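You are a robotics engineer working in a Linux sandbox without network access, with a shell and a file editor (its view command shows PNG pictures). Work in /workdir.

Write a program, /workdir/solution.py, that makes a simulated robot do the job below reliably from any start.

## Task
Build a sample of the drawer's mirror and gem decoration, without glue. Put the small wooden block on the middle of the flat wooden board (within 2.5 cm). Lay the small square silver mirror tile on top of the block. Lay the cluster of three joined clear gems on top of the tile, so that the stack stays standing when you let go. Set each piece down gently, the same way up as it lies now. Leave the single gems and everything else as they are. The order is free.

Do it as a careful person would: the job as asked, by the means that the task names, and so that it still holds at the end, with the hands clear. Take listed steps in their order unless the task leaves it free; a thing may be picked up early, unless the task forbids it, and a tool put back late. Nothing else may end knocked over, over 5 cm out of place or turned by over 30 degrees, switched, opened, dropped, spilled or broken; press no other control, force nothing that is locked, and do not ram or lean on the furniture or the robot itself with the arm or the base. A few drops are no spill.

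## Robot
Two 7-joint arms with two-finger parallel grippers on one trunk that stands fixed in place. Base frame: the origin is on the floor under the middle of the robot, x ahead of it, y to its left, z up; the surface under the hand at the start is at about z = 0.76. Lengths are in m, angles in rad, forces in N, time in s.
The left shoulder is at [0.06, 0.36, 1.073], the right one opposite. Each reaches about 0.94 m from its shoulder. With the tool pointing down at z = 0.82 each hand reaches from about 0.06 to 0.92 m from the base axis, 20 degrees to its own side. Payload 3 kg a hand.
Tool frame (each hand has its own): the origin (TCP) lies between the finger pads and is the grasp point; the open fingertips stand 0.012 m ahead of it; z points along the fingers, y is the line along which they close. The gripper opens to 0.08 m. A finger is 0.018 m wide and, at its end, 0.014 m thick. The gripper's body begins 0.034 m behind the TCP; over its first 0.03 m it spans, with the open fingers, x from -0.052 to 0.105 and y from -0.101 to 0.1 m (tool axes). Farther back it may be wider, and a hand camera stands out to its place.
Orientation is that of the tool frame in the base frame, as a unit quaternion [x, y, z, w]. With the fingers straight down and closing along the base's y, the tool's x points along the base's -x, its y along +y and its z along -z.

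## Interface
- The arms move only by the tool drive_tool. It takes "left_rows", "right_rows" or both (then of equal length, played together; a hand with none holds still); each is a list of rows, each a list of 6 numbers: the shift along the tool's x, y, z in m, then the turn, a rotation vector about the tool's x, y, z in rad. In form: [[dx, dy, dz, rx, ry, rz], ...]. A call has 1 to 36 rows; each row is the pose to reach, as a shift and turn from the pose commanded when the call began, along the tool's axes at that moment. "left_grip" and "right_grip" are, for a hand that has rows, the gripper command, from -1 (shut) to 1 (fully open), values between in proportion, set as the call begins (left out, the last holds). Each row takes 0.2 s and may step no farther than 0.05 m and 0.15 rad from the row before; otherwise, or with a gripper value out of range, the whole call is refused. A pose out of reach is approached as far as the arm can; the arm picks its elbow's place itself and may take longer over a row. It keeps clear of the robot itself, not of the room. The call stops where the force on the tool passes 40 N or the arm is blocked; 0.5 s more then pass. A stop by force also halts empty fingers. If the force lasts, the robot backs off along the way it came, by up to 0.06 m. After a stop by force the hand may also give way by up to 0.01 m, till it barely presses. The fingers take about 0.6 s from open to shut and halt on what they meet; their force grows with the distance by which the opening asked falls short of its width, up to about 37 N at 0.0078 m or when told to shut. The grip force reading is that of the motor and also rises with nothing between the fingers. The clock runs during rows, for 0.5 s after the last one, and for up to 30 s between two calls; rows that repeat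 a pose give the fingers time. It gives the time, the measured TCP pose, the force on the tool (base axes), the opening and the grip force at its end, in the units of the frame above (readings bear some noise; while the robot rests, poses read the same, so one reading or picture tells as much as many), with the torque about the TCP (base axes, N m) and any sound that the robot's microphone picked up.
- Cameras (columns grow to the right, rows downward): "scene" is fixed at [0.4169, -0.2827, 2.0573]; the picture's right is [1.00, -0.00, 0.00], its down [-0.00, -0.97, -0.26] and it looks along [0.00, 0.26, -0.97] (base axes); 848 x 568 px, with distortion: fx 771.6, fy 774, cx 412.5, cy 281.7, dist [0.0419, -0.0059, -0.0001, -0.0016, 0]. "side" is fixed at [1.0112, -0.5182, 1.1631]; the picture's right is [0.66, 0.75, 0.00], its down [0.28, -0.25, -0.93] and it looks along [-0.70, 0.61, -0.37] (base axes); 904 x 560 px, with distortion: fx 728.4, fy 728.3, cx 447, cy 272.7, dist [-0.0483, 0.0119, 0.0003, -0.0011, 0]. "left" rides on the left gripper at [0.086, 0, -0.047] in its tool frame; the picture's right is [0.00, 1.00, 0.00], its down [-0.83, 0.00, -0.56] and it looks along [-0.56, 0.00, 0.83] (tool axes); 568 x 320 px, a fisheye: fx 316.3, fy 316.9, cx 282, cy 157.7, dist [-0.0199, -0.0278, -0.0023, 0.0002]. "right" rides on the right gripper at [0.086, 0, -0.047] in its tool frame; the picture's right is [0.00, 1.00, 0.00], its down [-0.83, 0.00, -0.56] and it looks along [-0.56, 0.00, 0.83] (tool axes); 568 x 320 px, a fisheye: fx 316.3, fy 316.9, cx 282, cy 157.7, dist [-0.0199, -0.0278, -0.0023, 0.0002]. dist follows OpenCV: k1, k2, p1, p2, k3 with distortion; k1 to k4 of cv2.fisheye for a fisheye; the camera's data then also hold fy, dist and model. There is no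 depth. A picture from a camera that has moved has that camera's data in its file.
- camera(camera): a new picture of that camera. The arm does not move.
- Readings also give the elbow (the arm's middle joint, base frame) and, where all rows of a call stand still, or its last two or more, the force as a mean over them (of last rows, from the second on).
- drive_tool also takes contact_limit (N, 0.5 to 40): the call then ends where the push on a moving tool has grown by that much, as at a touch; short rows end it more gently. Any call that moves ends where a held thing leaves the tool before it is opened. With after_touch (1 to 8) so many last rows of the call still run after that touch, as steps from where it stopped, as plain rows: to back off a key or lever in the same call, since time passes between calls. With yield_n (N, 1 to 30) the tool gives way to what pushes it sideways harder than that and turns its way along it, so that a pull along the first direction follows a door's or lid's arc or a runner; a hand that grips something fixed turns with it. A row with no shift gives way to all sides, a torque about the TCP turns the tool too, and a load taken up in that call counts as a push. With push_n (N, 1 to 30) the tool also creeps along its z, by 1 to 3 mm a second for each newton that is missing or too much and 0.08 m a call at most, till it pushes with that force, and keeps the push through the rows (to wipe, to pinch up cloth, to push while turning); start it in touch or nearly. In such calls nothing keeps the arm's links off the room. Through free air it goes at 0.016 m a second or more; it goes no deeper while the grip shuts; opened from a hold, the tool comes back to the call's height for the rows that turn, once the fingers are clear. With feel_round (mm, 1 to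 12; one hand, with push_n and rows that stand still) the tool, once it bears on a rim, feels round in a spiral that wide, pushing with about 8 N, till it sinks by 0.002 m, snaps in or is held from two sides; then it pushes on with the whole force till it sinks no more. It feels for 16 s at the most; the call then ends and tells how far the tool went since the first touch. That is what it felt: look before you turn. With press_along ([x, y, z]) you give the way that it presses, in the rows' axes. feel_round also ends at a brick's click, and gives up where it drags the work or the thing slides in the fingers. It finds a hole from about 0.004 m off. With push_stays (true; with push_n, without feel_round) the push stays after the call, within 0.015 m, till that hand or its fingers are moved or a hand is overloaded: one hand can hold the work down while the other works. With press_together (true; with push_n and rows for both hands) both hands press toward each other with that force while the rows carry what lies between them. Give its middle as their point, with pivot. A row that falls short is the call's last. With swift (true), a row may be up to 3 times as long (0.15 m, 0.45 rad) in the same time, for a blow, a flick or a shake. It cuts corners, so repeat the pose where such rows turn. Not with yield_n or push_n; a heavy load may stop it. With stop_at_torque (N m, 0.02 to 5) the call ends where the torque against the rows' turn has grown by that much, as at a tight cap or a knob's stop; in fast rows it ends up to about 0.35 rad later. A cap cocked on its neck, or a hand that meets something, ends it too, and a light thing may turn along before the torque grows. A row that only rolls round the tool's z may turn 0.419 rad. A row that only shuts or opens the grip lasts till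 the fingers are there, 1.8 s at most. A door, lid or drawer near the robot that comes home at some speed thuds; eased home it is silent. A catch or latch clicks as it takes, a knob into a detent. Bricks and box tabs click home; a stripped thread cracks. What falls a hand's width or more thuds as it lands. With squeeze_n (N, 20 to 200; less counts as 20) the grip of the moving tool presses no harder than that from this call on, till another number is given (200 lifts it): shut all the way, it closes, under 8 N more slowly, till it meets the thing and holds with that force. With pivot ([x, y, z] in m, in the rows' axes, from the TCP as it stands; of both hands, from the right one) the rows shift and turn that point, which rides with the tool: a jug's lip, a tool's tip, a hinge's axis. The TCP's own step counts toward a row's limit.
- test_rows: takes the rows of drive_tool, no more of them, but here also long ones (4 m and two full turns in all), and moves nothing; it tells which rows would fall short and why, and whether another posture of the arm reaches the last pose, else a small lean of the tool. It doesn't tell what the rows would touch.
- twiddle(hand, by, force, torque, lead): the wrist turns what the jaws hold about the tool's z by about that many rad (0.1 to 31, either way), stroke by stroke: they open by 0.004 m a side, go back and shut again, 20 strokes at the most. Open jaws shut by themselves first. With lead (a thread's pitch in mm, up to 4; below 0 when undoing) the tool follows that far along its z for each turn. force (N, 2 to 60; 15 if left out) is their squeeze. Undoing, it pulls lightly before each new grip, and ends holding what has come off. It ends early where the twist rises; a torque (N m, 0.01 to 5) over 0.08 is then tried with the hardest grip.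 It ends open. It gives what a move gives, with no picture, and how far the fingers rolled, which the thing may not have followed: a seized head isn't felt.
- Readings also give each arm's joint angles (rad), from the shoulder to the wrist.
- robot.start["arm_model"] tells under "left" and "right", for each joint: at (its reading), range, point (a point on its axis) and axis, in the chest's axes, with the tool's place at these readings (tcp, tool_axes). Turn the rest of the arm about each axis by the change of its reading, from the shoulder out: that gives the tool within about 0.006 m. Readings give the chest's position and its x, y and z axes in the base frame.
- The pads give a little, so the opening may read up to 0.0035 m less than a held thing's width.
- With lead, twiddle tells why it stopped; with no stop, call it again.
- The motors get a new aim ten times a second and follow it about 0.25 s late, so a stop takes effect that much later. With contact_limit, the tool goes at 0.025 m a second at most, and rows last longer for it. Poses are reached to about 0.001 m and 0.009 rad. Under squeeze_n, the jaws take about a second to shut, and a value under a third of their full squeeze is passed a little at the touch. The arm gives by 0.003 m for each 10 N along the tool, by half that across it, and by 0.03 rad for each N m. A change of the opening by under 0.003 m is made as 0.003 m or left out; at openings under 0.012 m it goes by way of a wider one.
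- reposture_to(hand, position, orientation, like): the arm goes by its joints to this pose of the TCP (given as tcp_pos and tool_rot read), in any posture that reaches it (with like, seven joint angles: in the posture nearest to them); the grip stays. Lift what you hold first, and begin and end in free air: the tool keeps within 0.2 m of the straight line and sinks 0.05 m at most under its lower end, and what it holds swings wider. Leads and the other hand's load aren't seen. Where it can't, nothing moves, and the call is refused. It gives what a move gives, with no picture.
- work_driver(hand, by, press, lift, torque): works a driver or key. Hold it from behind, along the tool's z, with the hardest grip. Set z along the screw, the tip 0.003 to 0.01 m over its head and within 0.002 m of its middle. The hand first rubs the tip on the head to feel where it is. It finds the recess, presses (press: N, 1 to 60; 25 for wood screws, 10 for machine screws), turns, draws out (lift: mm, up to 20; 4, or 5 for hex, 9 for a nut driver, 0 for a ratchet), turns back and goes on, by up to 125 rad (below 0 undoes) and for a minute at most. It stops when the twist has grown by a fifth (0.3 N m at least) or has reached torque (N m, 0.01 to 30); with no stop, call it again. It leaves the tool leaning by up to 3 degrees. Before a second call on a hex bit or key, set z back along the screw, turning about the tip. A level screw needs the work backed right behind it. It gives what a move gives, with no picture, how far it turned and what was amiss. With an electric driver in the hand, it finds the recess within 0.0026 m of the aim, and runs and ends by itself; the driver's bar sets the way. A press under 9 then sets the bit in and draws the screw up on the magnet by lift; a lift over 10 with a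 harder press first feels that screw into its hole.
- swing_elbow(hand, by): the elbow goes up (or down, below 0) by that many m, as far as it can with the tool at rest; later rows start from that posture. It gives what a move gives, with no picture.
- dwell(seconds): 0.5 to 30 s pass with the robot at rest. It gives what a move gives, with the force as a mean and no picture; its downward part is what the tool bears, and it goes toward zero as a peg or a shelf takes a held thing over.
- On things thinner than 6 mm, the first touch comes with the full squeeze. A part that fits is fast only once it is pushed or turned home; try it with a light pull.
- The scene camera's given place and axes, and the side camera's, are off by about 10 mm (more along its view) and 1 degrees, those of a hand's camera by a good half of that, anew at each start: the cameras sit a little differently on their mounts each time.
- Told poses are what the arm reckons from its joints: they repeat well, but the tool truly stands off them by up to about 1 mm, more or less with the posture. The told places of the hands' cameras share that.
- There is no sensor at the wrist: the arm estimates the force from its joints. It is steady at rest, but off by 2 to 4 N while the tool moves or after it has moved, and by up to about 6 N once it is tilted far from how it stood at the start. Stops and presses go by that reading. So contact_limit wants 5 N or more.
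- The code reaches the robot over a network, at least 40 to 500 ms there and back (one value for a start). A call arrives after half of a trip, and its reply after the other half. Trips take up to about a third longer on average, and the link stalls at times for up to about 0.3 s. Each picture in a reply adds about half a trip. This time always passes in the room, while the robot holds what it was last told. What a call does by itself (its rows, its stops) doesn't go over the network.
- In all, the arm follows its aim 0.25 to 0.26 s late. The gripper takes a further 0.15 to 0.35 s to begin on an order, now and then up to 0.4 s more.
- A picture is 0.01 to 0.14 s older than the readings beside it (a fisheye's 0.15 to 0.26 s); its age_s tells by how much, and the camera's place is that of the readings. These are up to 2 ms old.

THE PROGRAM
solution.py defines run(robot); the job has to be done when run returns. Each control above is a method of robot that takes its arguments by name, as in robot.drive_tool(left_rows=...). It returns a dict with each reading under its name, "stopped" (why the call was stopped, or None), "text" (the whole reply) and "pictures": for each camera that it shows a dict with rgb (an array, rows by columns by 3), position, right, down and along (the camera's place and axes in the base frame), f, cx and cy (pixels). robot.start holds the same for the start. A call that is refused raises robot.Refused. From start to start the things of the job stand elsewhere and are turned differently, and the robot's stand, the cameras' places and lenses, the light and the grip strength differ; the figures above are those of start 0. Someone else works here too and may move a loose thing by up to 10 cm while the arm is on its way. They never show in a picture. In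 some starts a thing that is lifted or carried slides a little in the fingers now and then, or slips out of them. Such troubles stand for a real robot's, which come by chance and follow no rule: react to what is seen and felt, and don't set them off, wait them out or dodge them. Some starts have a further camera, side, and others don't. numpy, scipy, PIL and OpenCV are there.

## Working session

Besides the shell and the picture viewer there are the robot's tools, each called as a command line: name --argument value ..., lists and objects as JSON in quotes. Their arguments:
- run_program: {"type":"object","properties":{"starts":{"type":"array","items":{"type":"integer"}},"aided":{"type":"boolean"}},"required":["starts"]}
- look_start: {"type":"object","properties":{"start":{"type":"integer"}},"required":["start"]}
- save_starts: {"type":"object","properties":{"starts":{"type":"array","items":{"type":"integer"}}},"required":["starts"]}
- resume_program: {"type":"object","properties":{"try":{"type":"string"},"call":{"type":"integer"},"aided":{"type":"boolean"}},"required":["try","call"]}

Start 0 reads:
time_s: 0.0
left_tcp_pos: [0.6105, 0.318, 0.978]
left_tool_rot: [0.001, 1.0, 0.0, 0.0]
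left_ft_force: [0.0, 0.0, 0.0]
left_torque: [0.0, 0.0, 0.0]
left_width: 0.08
left_gripper_force: 0.0
left_joint angles: [0.093, 0.124, -0.016, 2.168, 0.003, 0.85, 0.073]
left_elbow: [0.1809, 0.3502, 1.3761]
right_tcp_pos: [0.5373, -0.161, 1.0613]
right_tool_rot: [0.0, 1.0, 0.0, 0.0]
right_ft_force: [0.0, 0.0, 0.0]
right_torque: [0.0, 0.0, 0.0]
right_width: 0.08
right_gripper_force: 0.0
right_joint angles: [0.307, -0.08, 0.087, 2.19, 0.009, 1.031, 0.389]
right_elbow: [0.112, -0.336, 1.3951]
chest position: [0.0, -0.0001, 1.0731]
chest axes: [[1.0, -0.0002, 0.0], [0.0002, 1.0, 0.0], [0.0, 0.0, 1.0]]
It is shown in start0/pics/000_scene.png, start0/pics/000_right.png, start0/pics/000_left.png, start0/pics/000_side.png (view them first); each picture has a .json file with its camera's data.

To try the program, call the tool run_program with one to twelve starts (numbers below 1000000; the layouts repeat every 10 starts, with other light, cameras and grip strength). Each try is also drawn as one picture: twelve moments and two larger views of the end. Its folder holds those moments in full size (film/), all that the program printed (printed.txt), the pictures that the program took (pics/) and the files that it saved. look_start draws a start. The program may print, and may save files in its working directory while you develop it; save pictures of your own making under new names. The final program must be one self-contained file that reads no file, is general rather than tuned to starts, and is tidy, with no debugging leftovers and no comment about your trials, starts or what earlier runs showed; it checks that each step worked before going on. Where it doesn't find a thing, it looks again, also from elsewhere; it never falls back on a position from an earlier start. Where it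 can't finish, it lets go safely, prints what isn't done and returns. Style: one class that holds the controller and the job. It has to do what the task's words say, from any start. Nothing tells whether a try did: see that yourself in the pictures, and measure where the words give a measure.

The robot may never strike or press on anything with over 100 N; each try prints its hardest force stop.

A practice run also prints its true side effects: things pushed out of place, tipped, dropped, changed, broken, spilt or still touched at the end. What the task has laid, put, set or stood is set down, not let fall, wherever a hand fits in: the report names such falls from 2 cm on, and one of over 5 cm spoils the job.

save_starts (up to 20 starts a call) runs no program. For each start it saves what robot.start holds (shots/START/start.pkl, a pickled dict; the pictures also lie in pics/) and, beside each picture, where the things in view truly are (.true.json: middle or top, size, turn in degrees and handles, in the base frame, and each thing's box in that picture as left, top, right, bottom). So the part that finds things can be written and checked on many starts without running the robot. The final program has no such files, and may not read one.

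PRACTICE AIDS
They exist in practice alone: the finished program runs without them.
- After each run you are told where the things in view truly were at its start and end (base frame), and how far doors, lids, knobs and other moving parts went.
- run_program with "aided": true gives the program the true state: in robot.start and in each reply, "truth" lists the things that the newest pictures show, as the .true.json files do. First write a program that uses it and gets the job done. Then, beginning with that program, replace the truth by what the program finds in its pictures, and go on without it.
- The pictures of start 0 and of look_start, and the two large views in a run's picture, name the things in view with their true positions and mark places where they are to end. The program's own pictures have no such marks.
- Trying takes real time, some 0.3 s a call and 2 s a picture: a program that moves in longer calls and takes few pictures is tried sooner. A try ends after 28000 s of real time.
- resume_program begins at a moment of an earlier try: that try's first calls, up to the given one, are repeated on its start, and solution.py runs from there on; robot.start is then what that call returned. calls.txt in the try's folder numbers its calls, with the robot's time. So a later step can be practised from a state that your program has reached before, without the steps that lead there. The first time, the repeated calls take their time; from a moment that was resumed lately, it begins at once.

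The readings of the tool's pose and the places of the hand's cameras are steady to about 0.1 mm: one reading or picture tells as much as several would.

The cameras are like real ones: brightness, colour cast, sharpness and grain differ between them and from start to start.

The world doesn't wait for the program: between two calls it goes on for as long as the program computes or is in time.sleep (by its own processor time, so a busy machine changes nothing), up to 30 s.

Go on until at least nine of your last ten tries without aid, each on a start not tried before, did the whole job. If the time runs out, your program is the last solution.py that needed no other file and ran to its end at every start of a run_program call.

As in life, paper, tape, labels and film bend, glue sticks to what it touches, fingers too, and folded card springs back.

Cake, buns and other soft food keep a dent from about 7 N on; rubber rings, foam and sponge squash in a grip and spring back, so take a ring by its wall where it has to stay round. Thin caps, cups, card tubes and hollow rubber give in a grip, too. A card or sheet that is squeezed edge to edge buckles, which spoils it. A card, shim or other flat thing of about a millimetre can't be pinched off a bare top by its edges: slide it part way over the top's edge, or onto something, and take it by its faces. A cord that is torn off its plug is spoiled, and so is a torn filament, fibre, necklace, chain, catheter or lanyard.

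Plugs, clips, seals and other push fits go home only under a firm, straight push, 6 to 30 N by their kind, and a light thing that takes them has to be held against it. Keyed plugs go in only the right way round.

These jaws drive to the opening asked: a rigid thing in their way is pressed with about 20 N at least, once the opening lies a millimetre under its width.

```bash
cd /workdir; ls -laR . | head -50; cat start0/pics/*.json; nproc; free -g; python3 -c "import cv2,numpy,scipy,sys;print(cv2.__version__,numpy.__version__,scipy.__version__,sys.version)"; pip list 2>/dev/null
```

```text
.:
total 16
drwxr-xr-x  4 agent agent 4096 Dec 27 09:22 .
drwxr-xr-x 22 root  root  4096 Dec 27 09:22 ..
drwxr-xr-x  2 agent agent 4096 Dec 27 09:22 pics
drwxr-xr-x  3 agent agent 4096 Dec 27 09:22 start0

./pics:
total 8
drwxr-xr-x 2 agent agent 4096 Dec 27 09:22 .
drwxr-xr-x 4 agent agent 4096 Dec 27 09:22 ..

./start0:
total 12
drwxr-xr-x 3 agent agent 4096 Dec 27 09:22 .
drwxr-xr-x 4 agent agent 4096 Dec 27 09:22 ..
drwxr-xr-x 2 agent agent 4096 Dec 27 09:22 pics

./start0/pics:
total 1712
drwxr-xr-x 2 agent agent   4096 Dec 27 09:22 .
drwxr-xr-x 3 agent agent   4096 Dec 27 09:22 ..
-rw-r--r-- 1 agent agent    272 Jan  1  1970 000_left.json
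-rw-r--r-- 1 agent agent 231289 Jan  1  1970 000_left.png
-rw-r--r-- 1 agent agent    275 Jan  1  1970 000_right.json
-rw-r--r-- 1 agent agent 256014 Jan  1  1970 000_right.png
-rw-r--r-- 1 agent agent    276 Jan  1  1970 000_scene.json
-rw-r--r-- 1 agent agent 681604 Jan  1  1970 000_scene.png
-rw-r--r-- 1 agent agent    277 Jan  1  1970 000_side.json
-rw-r--r-- 1 agent agent 552674 Jan  1  1970 000_side.png
{"position": [0.5252, 0.3178, 1.0255], "right": [0.002, 1.0, -0.0002], "down": [0.827, -0.0014, 0.5623], "along": [0.5623, -0.0013, -0.827], "f": 316.3, "cx": 282.0, "cy": 157.7, "fy": 316.9, "dist": [-0.0199, -0.0278, -0.0023, 0.0002], "model": "fisheye", "age_s": 0.212}{"position": [0.4515, -0.1596, 1.1086], "right": [0.0012, 1.0, -0.0004], "down": [0.8267, -0.0008, 0.5627], "along": [0.5627, -0.001, -0.8267], "f": 316.3, "cx": 282.0, "cy": 157.7, "fy": 316.9, "dist": [-0.0199, -0.0278, -0.0023, 0.0002], "model": "fisheye", "age_s": 0.242}{"position": [0.4169, -0.2827, 2.0573], "right": [1.0, -0.0016, 0.0], "down": [-0.0015, -0.9668, -0.2553], "along": [0.0004, 0.2553, -0.9669], "f": 771.6, "cx": 412.5, "cy": 281.7, "fy": 774.0, "dist": [0.0419, -0.0059, -0.0001, -0.0016, 0], "model": "radial", "age_s": 0.133}{"position": [1.0112, -0.5182, 1.1631], "right": [0.6608, 0.7505, 0.0], "down": [0.2791, -0.2457, -0.9283], "along": [-0.6967, 0.6134, -0.3719], "f": 728.4, "cx": 447.0, "cy": 272.7, "fy": 728.3, "dist": [-0.0483, 0.0119, 0.0003, -0.0011, 0], "model": "radial", "age_s": 0.134}2
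               total        used        free      shared  buff/cache   available
Mem:               3           0           3           0           0           3
Swap:              0           0           0
4.12.0 2.3.5 1.16.1 3.13.15 (main, Aug  5 2026, 12:25:43) [GCC 15.3.0]
```

View /workdir/start0/pics/000_scene.png

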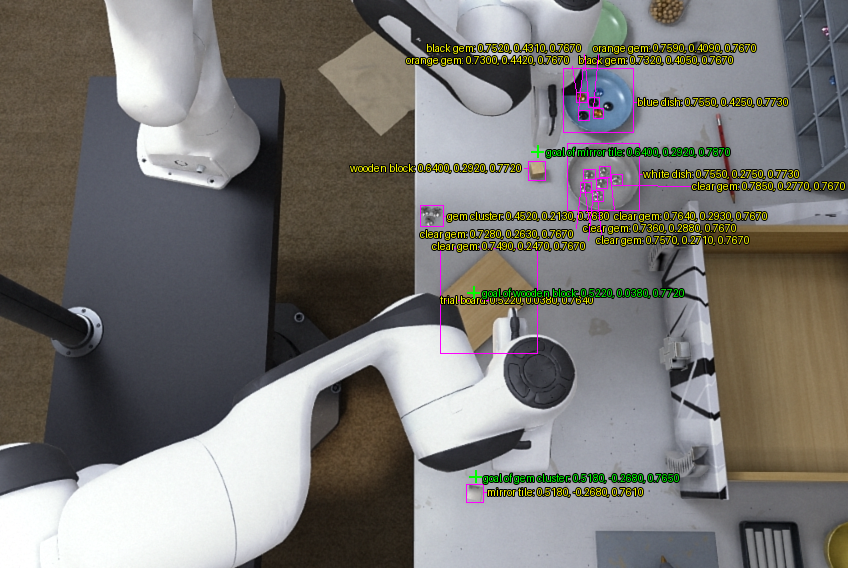

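View /workdir/start0/pics/000_side.png

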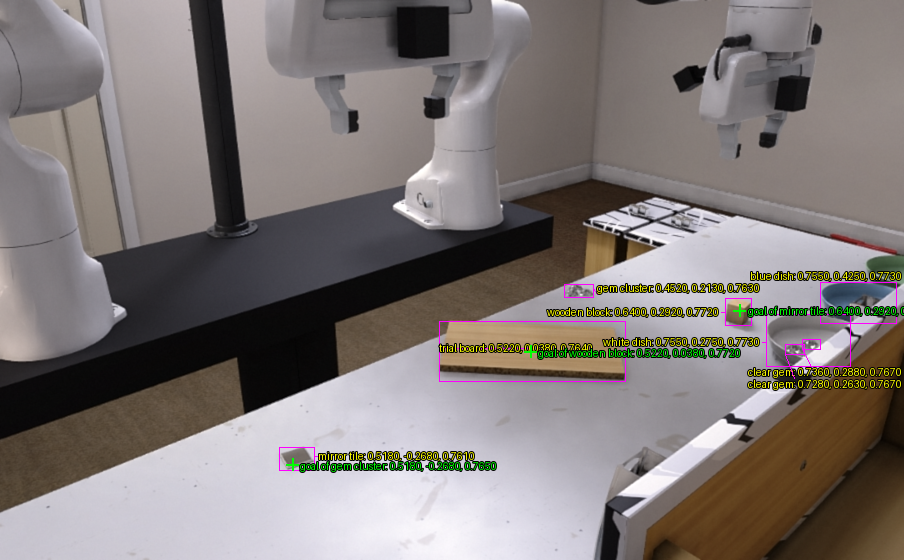

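View /workdir/start0/pics/000_left.png

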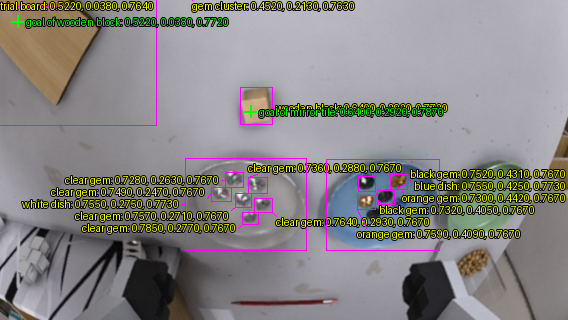

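View /workdir/start0/pics/000_right.png

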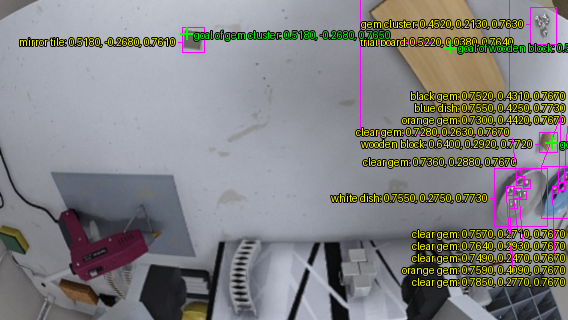

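save_starts --starts '[0,1,2,3,4,5,6,7,8,9,10,11,12,13,14,15,16,17,18,19]'

```text
shots/0: start.pkl, pics/000_scene.true.json, pics/000_right.true.json, pics/000_left.true.json, pics/000_side.true.json
shots/1: start.pkl, pics/000_scene.true.json, pics/000_right.true.json, pics/000_left.true.json, pics/000_side.true.json
shots/2: start.pkl, pics/000_scene.true.json, pics/000_right.true.json, pics/000_left.true.json, pics/000_side.true.json
shots/3: start.pkl, pics/000_scene.true.json, pics/000_right.true.json, pics/000_left.true.json, pics/000_side.true.json
shots/4: start.pkl, pics/000_scene.true.json, pics/000_right.true.json, pics/000_left.true.json, pics/000_side.true.json
shots/5: start.pkl, pics/000_scene.true.json, pics/000_right.true.json, pics/000_left.true.json, pics/000_side.true.json
shots/6: start.pkl, pics/000_scene.true.json, pics/000_right.true.json, pics/000_left.true.json, pics/000_side.true.json
shots/7: start.pkl, pics/000_scene.true.json, pics/000_right.true.json, pics/000_left.true.json, pics/000_side.true.json
shots/8: start.pkl, pics/000_scene.true.json, pics/000_right.true.json, pics/000_left.true.json, pics/000_side.true.json
shots/9: start.pkl, pics/000_scene.true.json, pics/000_right.true.json, pics/000_left.true.json, pics/000_side.true.json
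shots/10: start.pkl, pics/000_scene.true.json, pics/000_right.true.json, pics/000_left.true.json, pics/000_side.true.json
shots/11: start.pkl, pics/000_scene.true.json, pics/000_right.true.json, pics/000_left.true.json, pics/000_side.true.json
shots/12: start.pkl, pics/000_scene.true.json, pics/000_right.true.json, pics/000_left.true.json, pics/000_side.true.json
shots/13: start.pkl, pics/000_scene.true.json, pics/000_right.true.json, pics/000_left.true.json, pics/000_side.true.json
shots/14: start.pkl, pics/000_scene.true.json, pics/000_right.true.json, pics/000_left.true.json, pics/000_side.true.json
shots/15: start.pkl, pics/000_scene.true.json, pics/000_right.true.json, pics/000_left.true.json, pics/000_side.true.json
shots/16: start.pkl, pics/000_scene.true.json, pics/000_right.true.json, pics/000_left.true.json, pics/000_side.true.json
shots/17: start.pkl, pics/000_scene.true.json, pics/000_right.true.json, pics/000_left.true.json, pics/000_side.true.json
shots/18: start.pkl, pics/000_scene.true.json, pics/000_right.true.json, pics/000_left.true.json, pics/000_side.true.json
shots/19: start.pkl, pics/000_scene.true.json, pics/000_right.true.json, pics/000_left.true.json, pics/000_side.true.json
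```

```bash
cd /workdir; ls shots/0 shots/0/pics; cat shots/0/pics/000_scene.true.json; python3 -c "
import pickle
s=pickle.load(open('shots/0/start.pkl','rb'))
for k,v in s.items():
    if k=='pictures':
        for c,p in v.items(): print(c,{a:(b.shape if a=='rgb' else b) for a,b in p.items()})
    else: print(k,repr(v))
"
```

```text
shots/0:
pics
start.pkl

shots/0/pics:
000_left.json
000_left.png
000_left.true.json
000_right.json
000_right.png
000_right.true.json
000_scene.json
000_scene.png
000_scene.true.json
000_side.json
000_side.png
000_side.true.json
{"time_s": 0.0, "things": [{"name": "wooden block", "centre": [0.64, 0.292, 0.772], "size": [0.022, 0.022, 0.024], "yaw": 8.0, "tilt": 0, "foot_top_z": [0.76, 0.784], "box": [528, 161, 545, 180]}, {"name": "trial board", "centre": [0.522, 0.038, 0.764], "size": [0.2, 0.11, 0.009], "yaw": -137.0, "tilt": 0, "foot_top_z": [0.76, 0.769], "box": [440, 248, 537, 353]}, {"name": "mirror tile", "centre": [0.518, -0.268, 0.761], "size": [0.024, 0.024, 0.002], "yaw": 168.0, "tilt": 0, "foot_top_z": [0.76, 0.762], "box": [466, 484, 483, 502]}, {"name": "gem cluster", "centre": [0.452, 0.213, 0.763], "size": [0.04, 0.038, 0.006], "yaw": 113.0, "tilt": 0, "foot_top_z": [0.76, 0.766], "box": [420, 205, 443, 226]}, {"name": "clear gem", "centre": [0.736, 0.288, 0.767], "size": [0.02, 0.02, 0.006], "yaw": 154.0, "tilt": 0, "foot_top_z": [0.764, 0.769], "box": [583, 169, 595, 179]}, {"name": "clear gem", "centre": [0.728, 0.263, 0.767], "size": [0.02, 0.02, 0.006], "yaw": -137.0, "tilt": 0, "foot_top_z": [0.764, 0.769], "box": [580, 182, 591, 192]}, {"name": "white dish", "centre": [0.755, 0.275, 0.773], "size": [0.128, 0.125, 0.025], "yaw": -90.0, "tilt": 0, "foot_top_z": [0.76, 0.785], "box": [567, 143, 639, 210]}, {"name": "black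 gem", "centre": [0.732, 0.405, 0.767], "size": [0.02, 0.02, 0.006], "yaw": 67.0, "tilt": 0, "foot_top_z": [0.764, 0.769], "box": [578, 110, 589, 120]}, {"name": "clear gem", "centre": [0.757, 0.271, 0.767], "size": [0.02, 0.02, 0.006], "yaw": -133.0, "tilt": 0, "foot_top_z": [0.764, 0.769], "box": [596, 178, 607, 188]}, {"name": "clear gem", "centre": [0.764, 0.293, 0.767], "size": [0.02, 0.02, 0.006], "yaw": -67.0, "tilt": 0, "foot_top_z": [0.764, 0.769], "box": [599, 166, 610, 177]}, {"name": "clear gem", "centre": [0.749, 0.247, 0.767], "size": [0.02, 0.02, 0.006], "yaw": -8.0, "tilt": 0, "foot_top_z": [0.764, 0.769], "box": [592, 190, 603, 201]}, {"name": "orange gem", "centre": [0.73, 0.442, 0.767], "size": [0.02, 0.02, 0.006], "yaw": 91.0, "tilt": 0, "foot_top_z": [0.764, 0.769], "box": [576, 92, 587, 102]}, {"name": "orange gem", "centre": [0.759, 0.409, 0.767], "size": [0.02, 0.02, 0.006], "yaw": -83.0, "tilt": 0, "foot_top_z": [0.764, 0.769], "box": [593, 108, 603, 118]}, {"name": "blue dish", "centre": [0.755, 0.425, 0.773], "size": [0.128, 0.125, 0.025], "yaw": -90.0, "tilt": 0, "foot_top_z": [0.76, 0.785], "box": [563, 68, 633, 132]}, {"name": "clear gem", "centre": [0.785, 0.277, 0.767], "size": [0.02, 0.02, 0.006], "yaw": -128.0, "tilt": 0, "foot_top_z": [0.764, 0.769], "box": [611, 174, 622, 185]}, {"name": "black gem", "centre": [0.752, 0.431, 0.767], "size": [0.02, 0.02, 0.006], "yaw": -136.0, "tilt": 0, "foot_top_z": [0.764, 0.769], "box": [588, 97, 599, 107]}]}stopped None
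text 'time_s: 0.0\nleft_tcp_pos: [0.6105, 0.318, 0.978]\nleft_tool_rot: [0.001, 1.0, 0.0, 0.0]\nleft_ft_force: [0.0, 0.0, 0.0]\nleft_torque: [0.0, 0.0, 0.0]\nleft_width: 0.08\nleft_gripper_force: 0.0\nleft_joint angles: [0.093, 0.124, -0.016, 2.168, 0.003, 0.85, 0.073]\nleft_elbow: [0.1809, 0.3502, 1.3761]\nright_tcp_pos: [0.5373, -0.161, 1.0613]\nright_tool_rot: [0.0, 1.0, 0.0, 0.0]\nright_ft_force: [0.0, 0.0, 0.0]\nright_torque: [0.0, 0.0, 0.0]\nright_width: 0.08\nright_gripper_force: 0.0\nright_joint angles: [0.307, -0.08, 0.087, 2.19, 0.009, 1.031, 0.389]\nright_elbow: [0.112, -0.336, 1.3951]\nchest position: [0.0, -0.0001, 1.0731]\nchest axes: [[1.0, -0.0002, 0.0], [0.0002, 1.0, 0.0], [0.0, 0.0, 1.0]]'
time_s 0.0
left_tcp_pos [0.6105, 0.318, 0.978]
left_tool_rot [0.001, 1.0, 0.0, 0.0]
left_ft_force [0.0, 0.0, 0.0]
left_torque [0.0, 0.0, 0.0]
left_width 0.08
left_gripper_force 0.0
left_joint angles [0.093, 0.124, -0.016, 2.168, 0.003, 0.85, 0.073]
left_elbow [0.1809, 0.3502, 1.3761]
right_tcp_pos [0.5373, -0.161, 1.0613]
right_tool_rot [0.0, 1.0, 0.0, 0.0]
right_ft_force [0.0, 0.0, 0.0]
right_torque [0.0, 0.0, 0.0]
right_width 0.08
right_gripper_force 0.0
right_joint angles [0.307, -0.08, 0.087, 2.19, 0.009, 1.031, 0.389]
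right_elbow [0.112, -0.336, 1.3951]
chest position [0.0, -0.0001, 1.0731]
chest axes [[1.0, -0.0002, 0.0], [0.0002, 1.0, 0.0], [0.0, 0.0, 1.0]]
scene {'position': array([ 0.4169, -0.2827,  2.0573]), 'right': array([ 1.    , -0.0016,  0.    ]), 'down': array([-0.0015, -0.9668, -0.2553]), 'along': array([ 4.000e-04,  2.553e-01, -9.669e-01]), 'f': 771.6, 'cx': 412.5, 'cy': 281.7, 'fy': 774.0, 'dist': array([ 0.0419, -0.0059, -0.0001, -0.0016,  0.    ]), 'model': 'radial', 'age_s': 0.133, 'rgb': (568, 848, 3)}
right {'position': array([ 0.4515, -0.1596,  1.1086]), 'right': array([ 1.2e-03,  1.0e+00, -4.0e-04]), 'down': array([ 8.267e-01, -8.000e-04,  5.627e-01]), 'along': array([ 0.5627, -0.001 , -0.8267]), 'f': 316.3, 'cx': 282.0, 'cy': 157.7, 'fy': 316.9, 'dist': array([-0.0199, -0.0278, -0.0023,  0.0002]), 'model': 'fisheye', 'age_s': 0.242, 'rgb': (320, 568, 3)}
left {'position': array([0.5252, 0.3178, 1.0255]), 'right': array([ 2.e-03,  1.e+00, -2.e-04]), 'down': array([ 0.827 , -0.0014,  0.5623]), 'along': array([ 0.5623, -0.0013, -0.827 ]), 'f': 316.3, 'cx': 282.0, 'cy': 157.7, 'fy': 316.9, 'dist': array([-0.0199, -0.0278, -0.0023,  0.0002]), 'model': 'fisheye', 'age_s': 0.212, 'rgb': (320, 568, 3)}
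side {'position': array([ 1.0112, -0.5182,  1.1631]), 'right': array([0.6608, 0.7505, 0.    ]), 'down': array([ 0.2791, -0.2457, -0.9283]), 'along': array([-0.6967,  0.6134, -0.3719]), 'f': 728.4, 'cx': 447.0, 'cy': 272.7, 'fy': 728.3, 'dist': array([-0.0483,  0.0119,  0.0003, -0.0011,  0.    ]), 'model': 'radial', 'age_s': 0.134, 'rgb': (560, 904, 3)}
arm_model {'left': {'at': [0.09233, 0.12427, -0.01658, 2.16718, 0.00262, 0.85032, 0.0733], 'range': [[-2.86234, 2.86234], [-1.72788, 1.72788], [-2.86234, 2.86234], [0.10472, 3.03687], [-2.86234, 2.86234], [-0.57596, 3.12414], [-3.64774, 2.07694]], 'point': [[0.06, 0.36, 0.0], [0.06, 0.36, 0.0], [0.099, 0.3564, 0.3136], [0.1806, 0.3502, 0.3033], [0.5227, 0.3246, 0.112], [0.5227, 0.3246, 0.112], [0.6104, 0.3181, 0.005]], 'axis': [[0.0, 0.0, -1.0], [0.0922, 0.9957, 0.0], [-0.1234, 0.0114, -0.9923], [0.0758, 0.9971, 0.0021], [-0.7494, 0.0556, 0.6598], [0.0741, 0.9973, 0.0001], [0.0001, -0.0001, 1.0]], 'slides': [False, False, False, False, False, False, False], 'tcp': [0.6104, 0.3181, -0.095], 'tool_axes': [[-1.0, 0.0008, 0.0001], [0.0008, 1.0, 0.0001], [-0.0001, 0.0001, -1.0]]}, 'right': {'at': [0.30683, -0.08011, 0.08709, 2.18952, 0.00803, 1.03132, 0.38973], 'range': [[-2.86234, 2.86234], [-1.72788, 1.72788], [-2.86234, 2.86234], [0.10472, 3.03687], [-2.86234, 2.86234], [-0.57596, 3.12414], [-3.64774, 2.07694]], 'point': [[0.06, -0.36, 0.0], [0.06, -0.36, 0.0], [0.0359, -0.3676, 0.315], [0.1118, -0.336, 0.3216], [0.4556, -0.1942, 0.1953], [0.4556, -0.1942, 0.1953], [0.5371, -0.1608, 0.0883]], 'axis': [[0.0, 0.0, 1.0], [-0.302, 0.9533, 0.0], [-0.0762, -0.0241, 0.9968], [-0.3835, 0.9235, -0.007], [0.794, 0.3259, -0.5133], [-0.3797, 0.9251, -0.0001], [0.0004, 0.0001, -1.0]], 'slides': [False, False, False, False, False, False,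 False], 'tcp': [0.5371, -0.1608, -0.0117], 'tool_axes': [[-1.0, 0.0002, -0.0004], [0.0002, 1.0, 0.0001], [0.0004, 0.0001, -1.0]]}}
```

```bash
cd /workdir; python3 -c "
import pickle,json,glob,numpy as np,cv2
for i in range(20):
    s=pickle.load(open(f'shots/{i}/start.pkl','rb'))
    th={}
    for f in glob.glob(f'shots/{i}/pics/*.true.json'):
        for t in json.load(open(f))['things']:
            th.setdefault(t['name'],t)
    print(i,list(s['pictures']),s['left_tcp_pos'],s['right_tcp_pos'],s['left_tool_rot'],s['right_tool_rot'],s['chest position'],s['pictures']['scene']['position'],s['pictures']['scene']['rgb'].shape,s['pictures']['scene']['f'], s['pictures']['left']['rgb'].shape,s['pictures']['left']['f'])
    for n,t in th.items():
        if n in('wooden block','trial board','mirror tile','gem cluster','white dish','blue dish'): print('    ',n,t['centre'],t['size'],t['yaw'],t['foot_top_z'])
    print('    ',set(th))
for k in range(0,20,4):
    ims=[cv2.resize(cv2.imread(f'shots/{i}/pics/000_scene.png'),(848,568)) for i in range(k,k+4)]
    cv2.imwrite(f'/tmp/m{k}.png',np.vstack([np.hstack(ims[:2]),np.hstack(ims[2:])]))
"
```

```text
0 ['scene', 'right', 'left', 'side'] [0.6105, 0.318, 0.978] [0.5373, -0.161, 1.0613] [0.001, 1.0, 0.0, 0.0] [0.0, 1.0, 0.0, 0.0] [0.0, -0.0001, 1.0731] [ 0.4169 -0.2827  2.0573] (568, 848, 3) 771.6 (320, 568, 3) 316.3
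     wooden block [0.64, 0.292, 0.772] [0.022, 0.022, 0.024] 8.0 [0.76, 0.784]
     trial board [0.522, 0.038, 0.764] [0.2, 0.11, 0.009] -137.0 [0.76, 0.769]
     mirror tile [0.518, -0.268, 0.761] [0.024, 0.024, 0.002] 168.0 [0.76, 0.762]
     gem cluster [0.452, 0.213, 0.763] [0.04, 0.038, 0.006] 113.0 [0.76, 0.766]
     white dish [0.755, 0.275, 0.773] [0.128, 0.125, 0.025] -90.0 [0.76, 0.785]
     blue dish [0.755, 0.425, 0.773] [0.128, 0.125, 0.025] -90.0 [0.76, 0.785]
     {'mirror tile', 'gem cluster', 'trial board', 'wooden block', 'blue dish', 'orange gem', 'white dish', 'clear gem', 'black gem'}
1 ['scene', 'right', 'left', 'side'] [0.4123, 0.4314, 1.0594] [0.5085, -0.0823, 1.0437] [0.0, 1.0, 0.0, 0.0] [0.0, 1.0, 0.0, 0.0] [0.0002, -0.0, 1.073] [0.4098 0.1328 1.7341] (568, 848, 3) 721.2 (320, 568, 3) 316.3
     wooden block [0.539, 0.427, 0.772] [0.022, 0.022, 0.024] 133.0 [0.76, 0.784]
     trial board [0.605, 0.137, 0.764] [0.2, 0.11, 0.009] -6.0 [0.76, 0.769]
     mirror tile [0.493, -0.065, 0.761] [0.024, 0.024, 0.002] -163.0 [0.76, 0.762]
     gem cluster [0.608, 0.257, 0.763] [0.04, 0.038, 0.006] -7.0 [0.76, 0.766]
     {'mirror tile', 'gem cluster', 'trial board', 'clear gem', 'black gem', 'wooden block', 'orange gem'}
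2 ['scene', 'right', 'left', 'side'] [0.6042, 0.2844, 1.0036] [0.5562, -0.2346, 0.974] [0.0, 1.0, 0.0, 0.001] [0.0, 1.0, 0.0, 0.0] [-0.0001, 0.0, 1.0731] [ 0.4937 -0.1693  2.1087] (568, 848, 3) 771.6 (320, 568, 3) 316.3
     wooden block [0.584, 0.368, 0.772] [0.022, 0.022, 0.024] -97.0 [0.76, 0.784]
     trial board [0.673, 0.028, 0.764] [0.2, 0.11, 0.009] 162.0 [0.76, 0.769]
     mirror tile [0.657, -0.335, 0.761] [0.024, 0.024, 0.002] 90.0 [0.76, 0.762]
     gem cluster [0.748, 0.151, 0.763] [0.04, 0.038, 0.006] 76.0 [0.76, 0.766]
     white dish [0.905, 0.325, 0.773] [0.128, 0.125, 0.025] -90.0 [0.76, 0.785]
     blue dish [0.905, 0.475, 0.773] [0.128, 0.125, 0.025] -90.0 [0.76, 0.785]
     {'mirror tile', 'gem cluster', 'trial board', 'wooden block', 'blue dish', 'orange gem', 'white dish', 'clear gem', 'black gem'}
3 ['scene', 'right', 'left', 'side'] [0.6251, 0.1285, 0.9704] [0.5152, -0.2964, 1.027] [0.0, 1.0, 0.0, 0.0] [0.001, 1.0, 0.001, -0.001] [0.0002, 0.0, 1.0732] [ 0.1206 -0.2606  2.0681] (568, 848, 3) 771.6 (320, 568, 3) 316.3
     wooden block [0.636, 0.14, 0.772] [0.022, 0.022, 0.024] -166.0 [0.76, 0.784]
     trial board [0.493, -0.04, 0.764] [0.2, 0.11, 0.009] -73.0 [0.76, 0.769]
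     mirror tile [0.44, -0.484, 0.761] [0.024, 0.024, 0.002] -79.0 [0.76, 0.762]
     gem cluster [0.586, 0.114, 0.763] [0.04, 0.038, 0.006] 166.0 [0.76, 0.766]
     white dish [0.755, 0.225, 0.773] [0.128, 0.125, 0.025] -90.0 [0.76, 0.785]
     blue dish [0.755, 0.375, 0.773] [0.128, 0.125, 0.025] -90.0 [0.76, 0.785]
     {'mirror tile', 'gem cluster', 'trial board', 'wooden block', 'blue dish', 'orange gem', 'white dish', 'clear gem', 'black gem'}
4 ['scene', 'right', 'left', 'side'] [0.4922, 0.1544, 1.0024] [0.5945, -0.3095, 1.0356] [0.0, 1.0, 0.0, 0.001] [0.0, 1.0, 0.0, 0.0] [0.0002, 0.0001, 1.073] [ 0.9355 -0.2083  2.068 ] (568, 848, 3) 771.6 (320, 568, 3) 316.3
     wooden block [0.661, 0.171, 0.772] [0.022, 0.022, 0.024] -172.0 [0.76, 0.784]
     trial board [0.616, -0.062, 0.764] [0.2, 0.11, 0.009] -51.0 [0.76, 0.769]
     mirror tile [0.701, -0.425, 0.761] [0.024, 0.024, 0.002] -85.0 [0.76, 0.762]
     gem cluster [0.684, 0.273, 0.763] [0.04, 0.038, 0.006] 104.0 [0.76, 0.766]
     white dish [0.805, 0.275, 0.773] [0.128, 0.125, 0.025] -90.0 [0.76, 0.785]
     {'mirror tile', 'gem cluster', 'hot glue gun', 'trial board', 'silicone mat', 'glue stick', 'wooden block', 'glue gun switch', 'white dish', 'clear gem', 'glue gun trigger'}
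5 ['scene', 'right', 'left', 'side'] [0.4993, 0.212, 1.0244] [0.4781, -0.3008, 1.0486] [0.001, 1.0, 0.0, -0.001] [0.001, 1.0, 0.0, -0.001] [0.0002, 0.0002, 1.0731] [ 0.4465 -0.1583  1.645 ] (568, 848, 3) 658.6 (320, 568, 3) 316.3
     wooden block [0.438, 0.034, 0.772] [0.022, 0.022, 0.024] 166.0 [0.76, 0.784]
     trial board [0.528, -0.058, 0.764] [0.2, 0.11, 0.009] -86.0 [0.76, 0.769]
     mirror tile [0.434, -0.253, 0.761] [0.024, 0.024, 0.002] 41.0 [0.76, 0.762]
     gem cluster [0.475, 0.146, 0.763] [0.04, 0.038, 0.006] 167.0 [0.76, 0.766]
     white dish [0.755, 0.275, 0.773] [0.128, 0.125, 0.025] -90.0 [0.76, 0.785]
     {'mirror tile', 'gem cluster', 'trial board', 'glue stick', 'wooden block', 'glue gun switch', 'orange gem', 'white dish', 'clear gem', 'black gem'}
6 ['scene', 'right', 'left', 'side'] [0.444, 0.3063, 1.0317] [0.4808, -0.0683, 1.0452] [0.0, 1.0, 0.0, 0.0] [0.001, 1.0, -0.001, -0.001] [0.0, -0.0001, 1.0729] [ 0.6742 -0.0124  2.1725] (568, 848, 3) 771.6 (320, 568, 3) 316.3
     wooden block [0.562, 0.497, 0.772] [0.022, 0.022, 0.024] -118.0 [0.76, 0.784]
     trial board [0.66, 0.05, 0.764] [0.2, 0.11, 0.009] 13.0 [0.76, 0.769]
     mirror tile [0.496, -0.22, 0.761] [0.024, 0.024, 0.002] 26.0 [0.76, 0.762]
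     gem cluster [0.504, 0.289, 0.763] [0.04, 0.038, 0.006] -173.0 [0.76, 0.766]
     white dish [0.755, 0.325, 0.773] [0.128, 0.125, 0.025] -90.0 [0.76, 0.785]
     blue dish [0.755, 0.475, 0.773] [0.128, 0.125, 0.025] -90.0 [0.76, 0.785]
     {'mirror tile', 'gem cluster', 'trial board', 'wooden block', 'blue dish', 'orange gem', 'white dish', 'clear gem', 'black gem'}
7 ['scene', 'right', 'left', 'side'] [0.5098, 0.2835, 1.0342] [0.5672, -0.1426, 1.0698] [0.0, 1.0, 0.0, 0.0] [0.0, 1.0, 0.0, 0.001] [0.0, -0.0, 1.0728] [ 0.6658 -0.1196  2.1642] (568, 848, 3) 771.6 (320, 568, 3) 316.3
     wooden block [0.58, 0.473, 0.772] [0.022, 0.022, 0.024] -15.0 [0.76, 0.784]
     trial board [0.579, -0.064, 0.764] [0.2, 0.11, 0.009] -132.0 [0.76, 0.769]
     mirror tile [0.468, -0.327, 0.761] [0.024, 0.024, 0.002] -69.0 [0.76, 0.762]
     gem cluster [0.49, 0.17, 0.763] [0.04, 0.038, 0.006] -37.0 [0.76, 0.766]
     white dish [0.755, 0.325, 0.773] [0.128, 0.125, 0.025] -90.0 [0.76, 0.785]
     blue dish [0.755, 0.475, 0.773] [0.128, 0.125, 0.025] -90.0 [0.76, 0.785]
     {'mirror tile', 'gem cluster', 'trial board', 'wooden block', 'blue dish', 'glue gun switch', 'orange gem', 'white dish', 'clear gem', 'black gem'}
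8 ['scene', 'right', 'left', 'side'] [0.5781, 0.3332, 1.0616] [0.4977, -0.1842, 0.9677] [0.002, 1.0, 0.0, 0.001] [0.0, 1.0, 0.0, 0.0] [0.0, -0.0, 1.0729] [-0.0043 -0.0667  1.7312] (568, 848, 3) 771.6 (320, 568, 3) 316.3
     wooden block [0.319, 0.321, 0.772] [0.022, 0.022, 0.024] -165.0 [0.76, 0.784]
     trial board [0.445, -0.16, 0.764] [0.2, 0.11, 0.009] 129.0 [0.76, 0.769]
     mirror tile [0.378, -0.315, 0.761] [0.024, 0.024, 0.002] 59.0 [0.76, 0.762]
     gem cluster [0.456, 0.261, 0.763] [0.04, 0.038, 0.006] -35.0 [0.76, 0.766]
     blue dish [0.605, 0.375, 0.773] [0.128, 0.125, 0.025] -90.0 [0.76, 0.785]
     white dish [0.605, 0.225, 0.773] [0.128, 0.125, 0.025] -90.0 [0.76, 0.785]
     {'mirror tile', 'gem cluster', 'trial board', 'wooden block', 'blue dish', 'blue gem', 'orange gem', 'white dish', 'clear gem', 'black gem'}
9 ['scene', 'right', 'left', 'side'] [0.6049, 0.2985, 1.0268] [0.6556, -0.207, 1.0381] [0.0, 1.0, 0.0, 0.0] [0.0, 1.0, 0.0, 0.0] [0.0, -0.0, 1.073] [ 0.3272 -0.0165  1.7002] (568, 848, 3) 545.5 (320, 568, 3) 316.3
     wooden block [0.44, 0.295, 0.772] [0.022, 0.022, 0.024] -107.0 [0.76, 0.784]
     trial board [0.571, -0.059, 0.764] [0.2, 0.11, 0.009] 116.0 [0.76, 0.769]
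     mirror tile [0.503, -0.212, 0.761] [0.024, 0.024, 0.002] -133.0 [0.76, 0.762]
     gem cluster [0.591, 0.187, 0.763] [0.04, 0.038, 0.006] 100.0 [0.76, 0.766]
     white dish [0.755, 0.275, 0.773] [0.128, 0.125, 0.025] -90.0 [0.76, 0.785]
     blue dish [0.755, 0.425, 0.773] [0.128, 0.125, 0.025] -90.0 [0.76, 0.785]
     {'mirror tile', 'gem cluster', 'trial board', 'wooden block', 'blue dish', 'orange gem', 'glue gun switch', 'white dish', 'clear gem', 'black gem'}
10 ['scene', 'right', 'left', 'side'] [0.5692, 0.2925, 1.0571] [0.5532, -0.1447, 1.0066] [0.0, 1.0, 0.0, 0.0] [0.0, 1.0, 0.0, 0.0] [-0.0, 0.0, 1.073] [ 0.8627 -0.0627  2.0138] (568, 848, 3) 771.6 (320, 568, 3) 316.3
     wooden block [0.64, 0.292, 0.772] [0.022, 0.022, 0.024] 8.0 [0.76, 0.784]
     trial board [0.522, 0.038, 0.764] [0.2, 0.11, 0.009] -137.0 [0.76, 0.769]
     mirror tile [0.518, -0.268, 0.761] [0.024, 0.024, 0.002] 168.0 [0.76, 0.762]
     gem cluster [0.452, 0.213, 0.763] [0.04, 0.038, 0.006] 113.0 [0.76, 0.766]
     white dish [0.755, 0.275, 0.773] [0.128, 0.125, 0.025] -90.0 [0.76, 0.785]
     blue dish [0.755, 0.425, 0.773] [0.128, 0.125, 0.025] -90.0 [0.76, 0.785]
     {'mirror tile', 'gem cluster', 'trial board', 'wooden block', 'blue dish', 'orange gem', 'white dish', 'clear gem', 'black gem'}
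11 ['scene', 'right', 'left', 'side'] [0.461, 0.3711, 0.9769] [0.4832, -0.0409, 0.9908] [0.001, 1.0, 0.0, 0.0] [0.0, 1.0, 0.0, 0.0] [-0.0, -0.0001, 1.0728] [0.7445 0.1997 1.6931] (568, 848, 3) 771.6 (320, 568, 3) 316.3
     wooden block [0.539, 0.427, 0.772] [0.022, 0.022, 0.024] 133.0 [0.76, 0.784]
     trial board [0.605, 0.137, 0.764] [0.2, 0.11, 0.009] -6.0 [0.76, 0.769]
     mirror tile [0.493, -0.065, 0.761] [0.024, 0.024, 0.002] -163.0 [0.76, 0.762]
     gem cluster [0.608, 0.257, 0.763] [0.04, 0.038, 0.006] -8.0 [0.76, 0.766]
     white dish [0.755, 0.325, 0.773] [0.128, 0.125, 0.025] -90.0 [0.76, 0.785]
     blue dish [0.755, 0.475, 0.773] [0.128, 0.125, 0.025] -90.0 [0.76, 0.785]
     {'mirror tile', 'gem cluster', 'trial board', 'wooden block', 'blue dish', 'orange gem', 'white dish', 'clear gem', 'black gem'}
12 ['scene', 'right', 'left', 'side'] [0.5613, 0.2312, 1.0306] [0.5714, -0.187, 1.0522] [0.0, 1.0, 0.0, 0.0] [0.0, 1.0, 0.0, 0.0] [-0.0, 0.0001, 1.0729] [0.689  0.0414 1.764 ] (568, 848, 3) 678.5 (320, 568, 3) 316.3
     wooden block [0.584, 0.368, 0.772] [0.022, 0.022, 0.024] -97.0 [0.76, 0.784]
     trial board [0.673, 0.028, 0.764] [0.2, 0.11, 0.009] 162.0 [0.76, 0.769]
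     mirror tile [0.657, -0.335, 0.761] [0.024, 0.024, 0.002] 90.0 [0.76, 0.762]
     gem cluster [0.748, 0.151, 0.763] [0.04, 0.038, 0.006] 76.0 [0.76, 0.766]
     white dish [0.905, 0.325, 0.773] [0.128, 0.125, 0.025] -90.0 [0.76, 0.785]
     {'mirror tile', 'gem cluster', 'white dish', 'trial board', 'clear gem', 'wooden block'}
13 ['scene', 'right', 'left', 'side'] [0.6523, 0.2454, 1.0448] [0.5435, -0.3277, 1.0229] [0.001, 1.0, 0.001, -0.001] [0.0, 1.0, 0.0, 0.0] [-0.0001, -0.0, 1.0729] [ 0.5065 -0.2926  1.7905] (568, 848, 3) 619.0 (320, 568, 3) 316.3
     wooden block [0.636, 0.14, 0.772] [0.022, 0.022, 0.024] -166.0 [0.76, 0.784]
     trial board [0.493, -0.04, 0.764] [0.2, 0.11, 0.009] -73.0 [0.76, 0.769]
     mirror tile [0.44, -0.484, 0.761] [0.024, 0.024, 0.002] -79.0 [0.76, 0.762]
     gem cluster [0.586, 0.114, 0.763] [0.04, 0.038, 0.006] 166.0 [0.76, 0.766]
     white dish [0.755, 0.225, 0.773] [0.128, 0.125, 0.025] -90.0 [0.76, 0.785]
     blue dish [0.755, 0.375, 0.773] [0.128, 0.125, 0.025] -90.0 [0.76, 0.785]
     {'mirror tile', 'gem cluster', 'trial board', 'wooden block', 'blue dish', 'orange gem', 'white dish', 'clear gem', 'black gem'}
14 ['scene', 'right', 'left', 'side'] [0.5066, 0.2468, 1.0056] [0.4904, -0.2333, 1.0591] [-0.001, 1.0, 0.0, 0.003] [0.0, 1.0, 0.0, 0.001] [0.0001, -0.0, 1.0731] [ 0.8623 -0.0996  1.7299] (568, 848, 3) 675.6 (320, 568, 3) 316.3
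     wooden block [0.661, 0.171, 0.772] [0.022, 0.022, 0.024] -172.0 [0.76, 0.784]
     trial board [0.616, -0.062, 0.764] [0.2, 0.11, 0.009] -51.0 [0.76, 0.769]
     mirror tile [0.701, -0.425, 0.761] [0.024, 0.024, 0.002] -85.0 [0.76, 0.762]
     gem cluster [0.684, 0.273, 0.763] [0.04, 0.038, 0.006] 104.0 [0.76, 0.766]
     white dish [0.805, 0.275, 0.773] [0.128, 0.125, 0.025] -90.0 [0.76, 0.785]
     blue dish [0.805, 0.425, 0.773] [0.128, 0.125, 0.025] -90.0 [0.76, 0.785]
     {'mirror tile', 'gem cluster', 'trial board', 'wooden block', 'blue dish', 'orange gem', 'white dish', 'clear gem', 'black gem'}
15 ['scene', 'right', 'left', 'side'] [0.5244, 0.1222, 0.964] [0.5591, -0.3001, 1.0095] [0.0, 1.0, 0.0, 0.0] [0.0, 1.0, 0.0, 0.0] [-0.0001, -0.0, 1.073] [ 0.1937 -0.1152  1.6319] (568, 848, 3) 715.3 (320, 568, 3) 316.3
     wooden block [0.438, 0.034, 0.772] [0.022, 0.022, 0.024] 166.0 [0.76, 0.784]
     trial board [0.528, -0.058, 0.764] [0.2, 0.11, 0.009] -86.0 [0.76, 0.769]
     mirror tile [0.434, -0.253, 0.761] [0.024, 0.024, 0.002] 41.0 [0.76, 0.762]
     gem cluster [0.475, 0.146, 0.763] [0.04, 0.038, 0.006] 167.0 [0.76, 0.766]
     white dish [0.755, 0.275, 0.773] [0.128, 0.125, 0.025] -90.0 [0.76, 0.785]
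     {'mirror tile', 'gem cluster', 'hot glue gun', 'trial board', 'silicone mat', 'glue stick', 'wooden block', 'glue gun switch', 'white dish', 'clear gem', 'glue gun trigger'}
16 ['scene', 'right', 'left', 'side'] [0.4258, 0.3731, 1.058] [0.6374, -0.1271, 1.0049] [0.0, 1.0, 0.0, 0.0] [0.0, 1.0, 0.0, 0.0] [-0.0001, 0.0, 1.0729] [0.6007 0.4463 2.1413] (568, 848, 3) 672.6 (320, 568, 3) 316.3
     wooden block [0.562, 0.497, 0.772] [0.022, 0.022, 0.024] -118.0 [0.76, 0.784]
     trial board [0.66, 0.05, 0.764] [0.2, 0.11, 0.009] 14.0 [0.76, 0.769]
     mirror tile [0.496, -0.22, 0.761] [0.024, 0.024, 0.002] 26.0 [0.76, 0.762]
     gem cluster [0.504, 0.289, 0.763] [0.04, 0.038, 0.006] -173.0 [0.76, 0.766]
     white dish [0.755, 0.325, 0.773] [0.128, 0.125, 0.025] -90.0 [0.76, 0.785]
     {'mirror tile', 'gem cluster', 'hot glue gun', 'trial board', 'silicone mat', 'glue stick', 'wooden block', 'glue gun switch', 'orange gem', 'white dish', 'clear gem', 'trimmed drawer', 'glue gun trigger', 'black gem'}
17 ['scene', 'right', 'left', 'side'] [0.4955, 0.2785, 1.0111] [0.5708, -0.1335, 1.0036] [0.0, 1.0, 0.0, 0.0] [0.001, 1.0, 0.0, 0.0] [-0.0, 0.0001, 1.073] [0.362  0.1359 2.1904] (568, 848, 3) 771.6 (320, 568, 3) 316.3
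     wooden block [0.58, 0.473, 0.772] [0.022, 0.022, 0.024] -15.0 [0.76, 0.784]
     trial board [0.579, -0.064, 0.764] [0.2, 0.11, 0.009] -132.0 [0.76, 0.769]
     mirror tile [0.468, -0.327, 0.761] [0.024, 0.024, 0.002] -69.0 [0.76, 0.762]
     gem cluster [0.49, 0.17, 0.763] [0.04, 0.038, 0.006] -37.0 [0.76, 0.766]
     white dish [0.755, 0.325, 0.773] [0.128, 0.125, 0.025] -90.0 [0.76, 0.785]
     blue dish [0.755, 0.475, 0.773] [0.128, 0.125, 0.025] -90.0 [0.76, 0.785]
     {'mirror tile', 'gem cluster', 'trial board', 'wooden block', 'blue dish', 'glue gun switch', 'orange gem', 'white dish', 'clear gem', 'black gem'}
18 ['scene', 'right', 'left', 'side'] [0.5124, 0.2466, 1.0661] [0.5993, -0.1919, 1.0689] [0.0, 1.0, 0.0, 0.0] [0.0, 1.0, 0.0, -0.001] [-0.0001, -0.0002, 1.0731] [ 0.2665 -0.0043  1.7653] (568, 848, 3) 726.1 (320, 568, 3) 316.3
     wooden block [0.319, 0.321, 0.772] [0.022, 0.022, 0.024] -165.0 [0.76, 0.784]
     trial board [0.445, -0.16, 0.764] [0.2, 0.11, 0.009] 129.0 [0.76, 0.769]
     mirror tile [0.378, -0.315, 0.761] [0.024, 0.024, 0.002] 59.0 [0.76, 0.762]
     gem cluster [0.456, 0.261, 0.763] [0.04, 0.038, 0.006] -35.0 [0.76, 0.766]
     white dish [0.605, 0.225, 0.773] [0.128, 0.125, 0.025] -90.0 [0.76, 0.785]
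     blue dish [0.605, 0.375, 0.773] [0.128, 0.125, 0.025] -90.0 [0.76, 0.785]
     {'mirror tile', 'gem cluster', 'trial board', 'wooden block', 'blue dish', 'orange gem', 'white dish', 'clear gem', 'black gem'}
19 ['scene', 'right', 'left', 'side'] [0.5609, 0.3041, 0.9991] [0.629, -0.2073, 0.9899] [-0.001, 1.0, 0.001, 0.0] [0.0, 1.0, 0.0, 0.0] [-0.0, 0.0, 1.0729] [0.1982 0.1371 1.665 ] (568, 848, 3) 540.2 (320, 568, 3) 316.3
     wooden block [0.44, 0.295, 0.772] [0.022, 0.022, 0.024] -107.0 [0.76, 0.784]
     trial board [0.571, -0.059, 0.764] [0.2, 0.11, 0.009] 116.0 [0.76, 0.769]
     mirror tile [0.503, -0.212, 0.761] [0.024, 0.024, 0.002] -133.0 [0.76, 0.762]
     gem cluster [0.591, 0.187, 0.763] [0.04, 0.038, 0.006] 100.0 [0.76, 0.766]
     white dish [0.755, 0.275, 0.773] [0.128, 0.125, 0.025] -90.0 [0.76, 0.785]
     blue dish [0.755, 0.425, 0.773] [0.128, 0.125, 0.025] -90.0 [0.76, 0.785]
     {'mirror tile', 'gem cluster', 'trial board', 'wooden block', 'blue dish', 'glue gun switch', 'orange gem', 'white dish', 'clear gem', 'black gem'}
```

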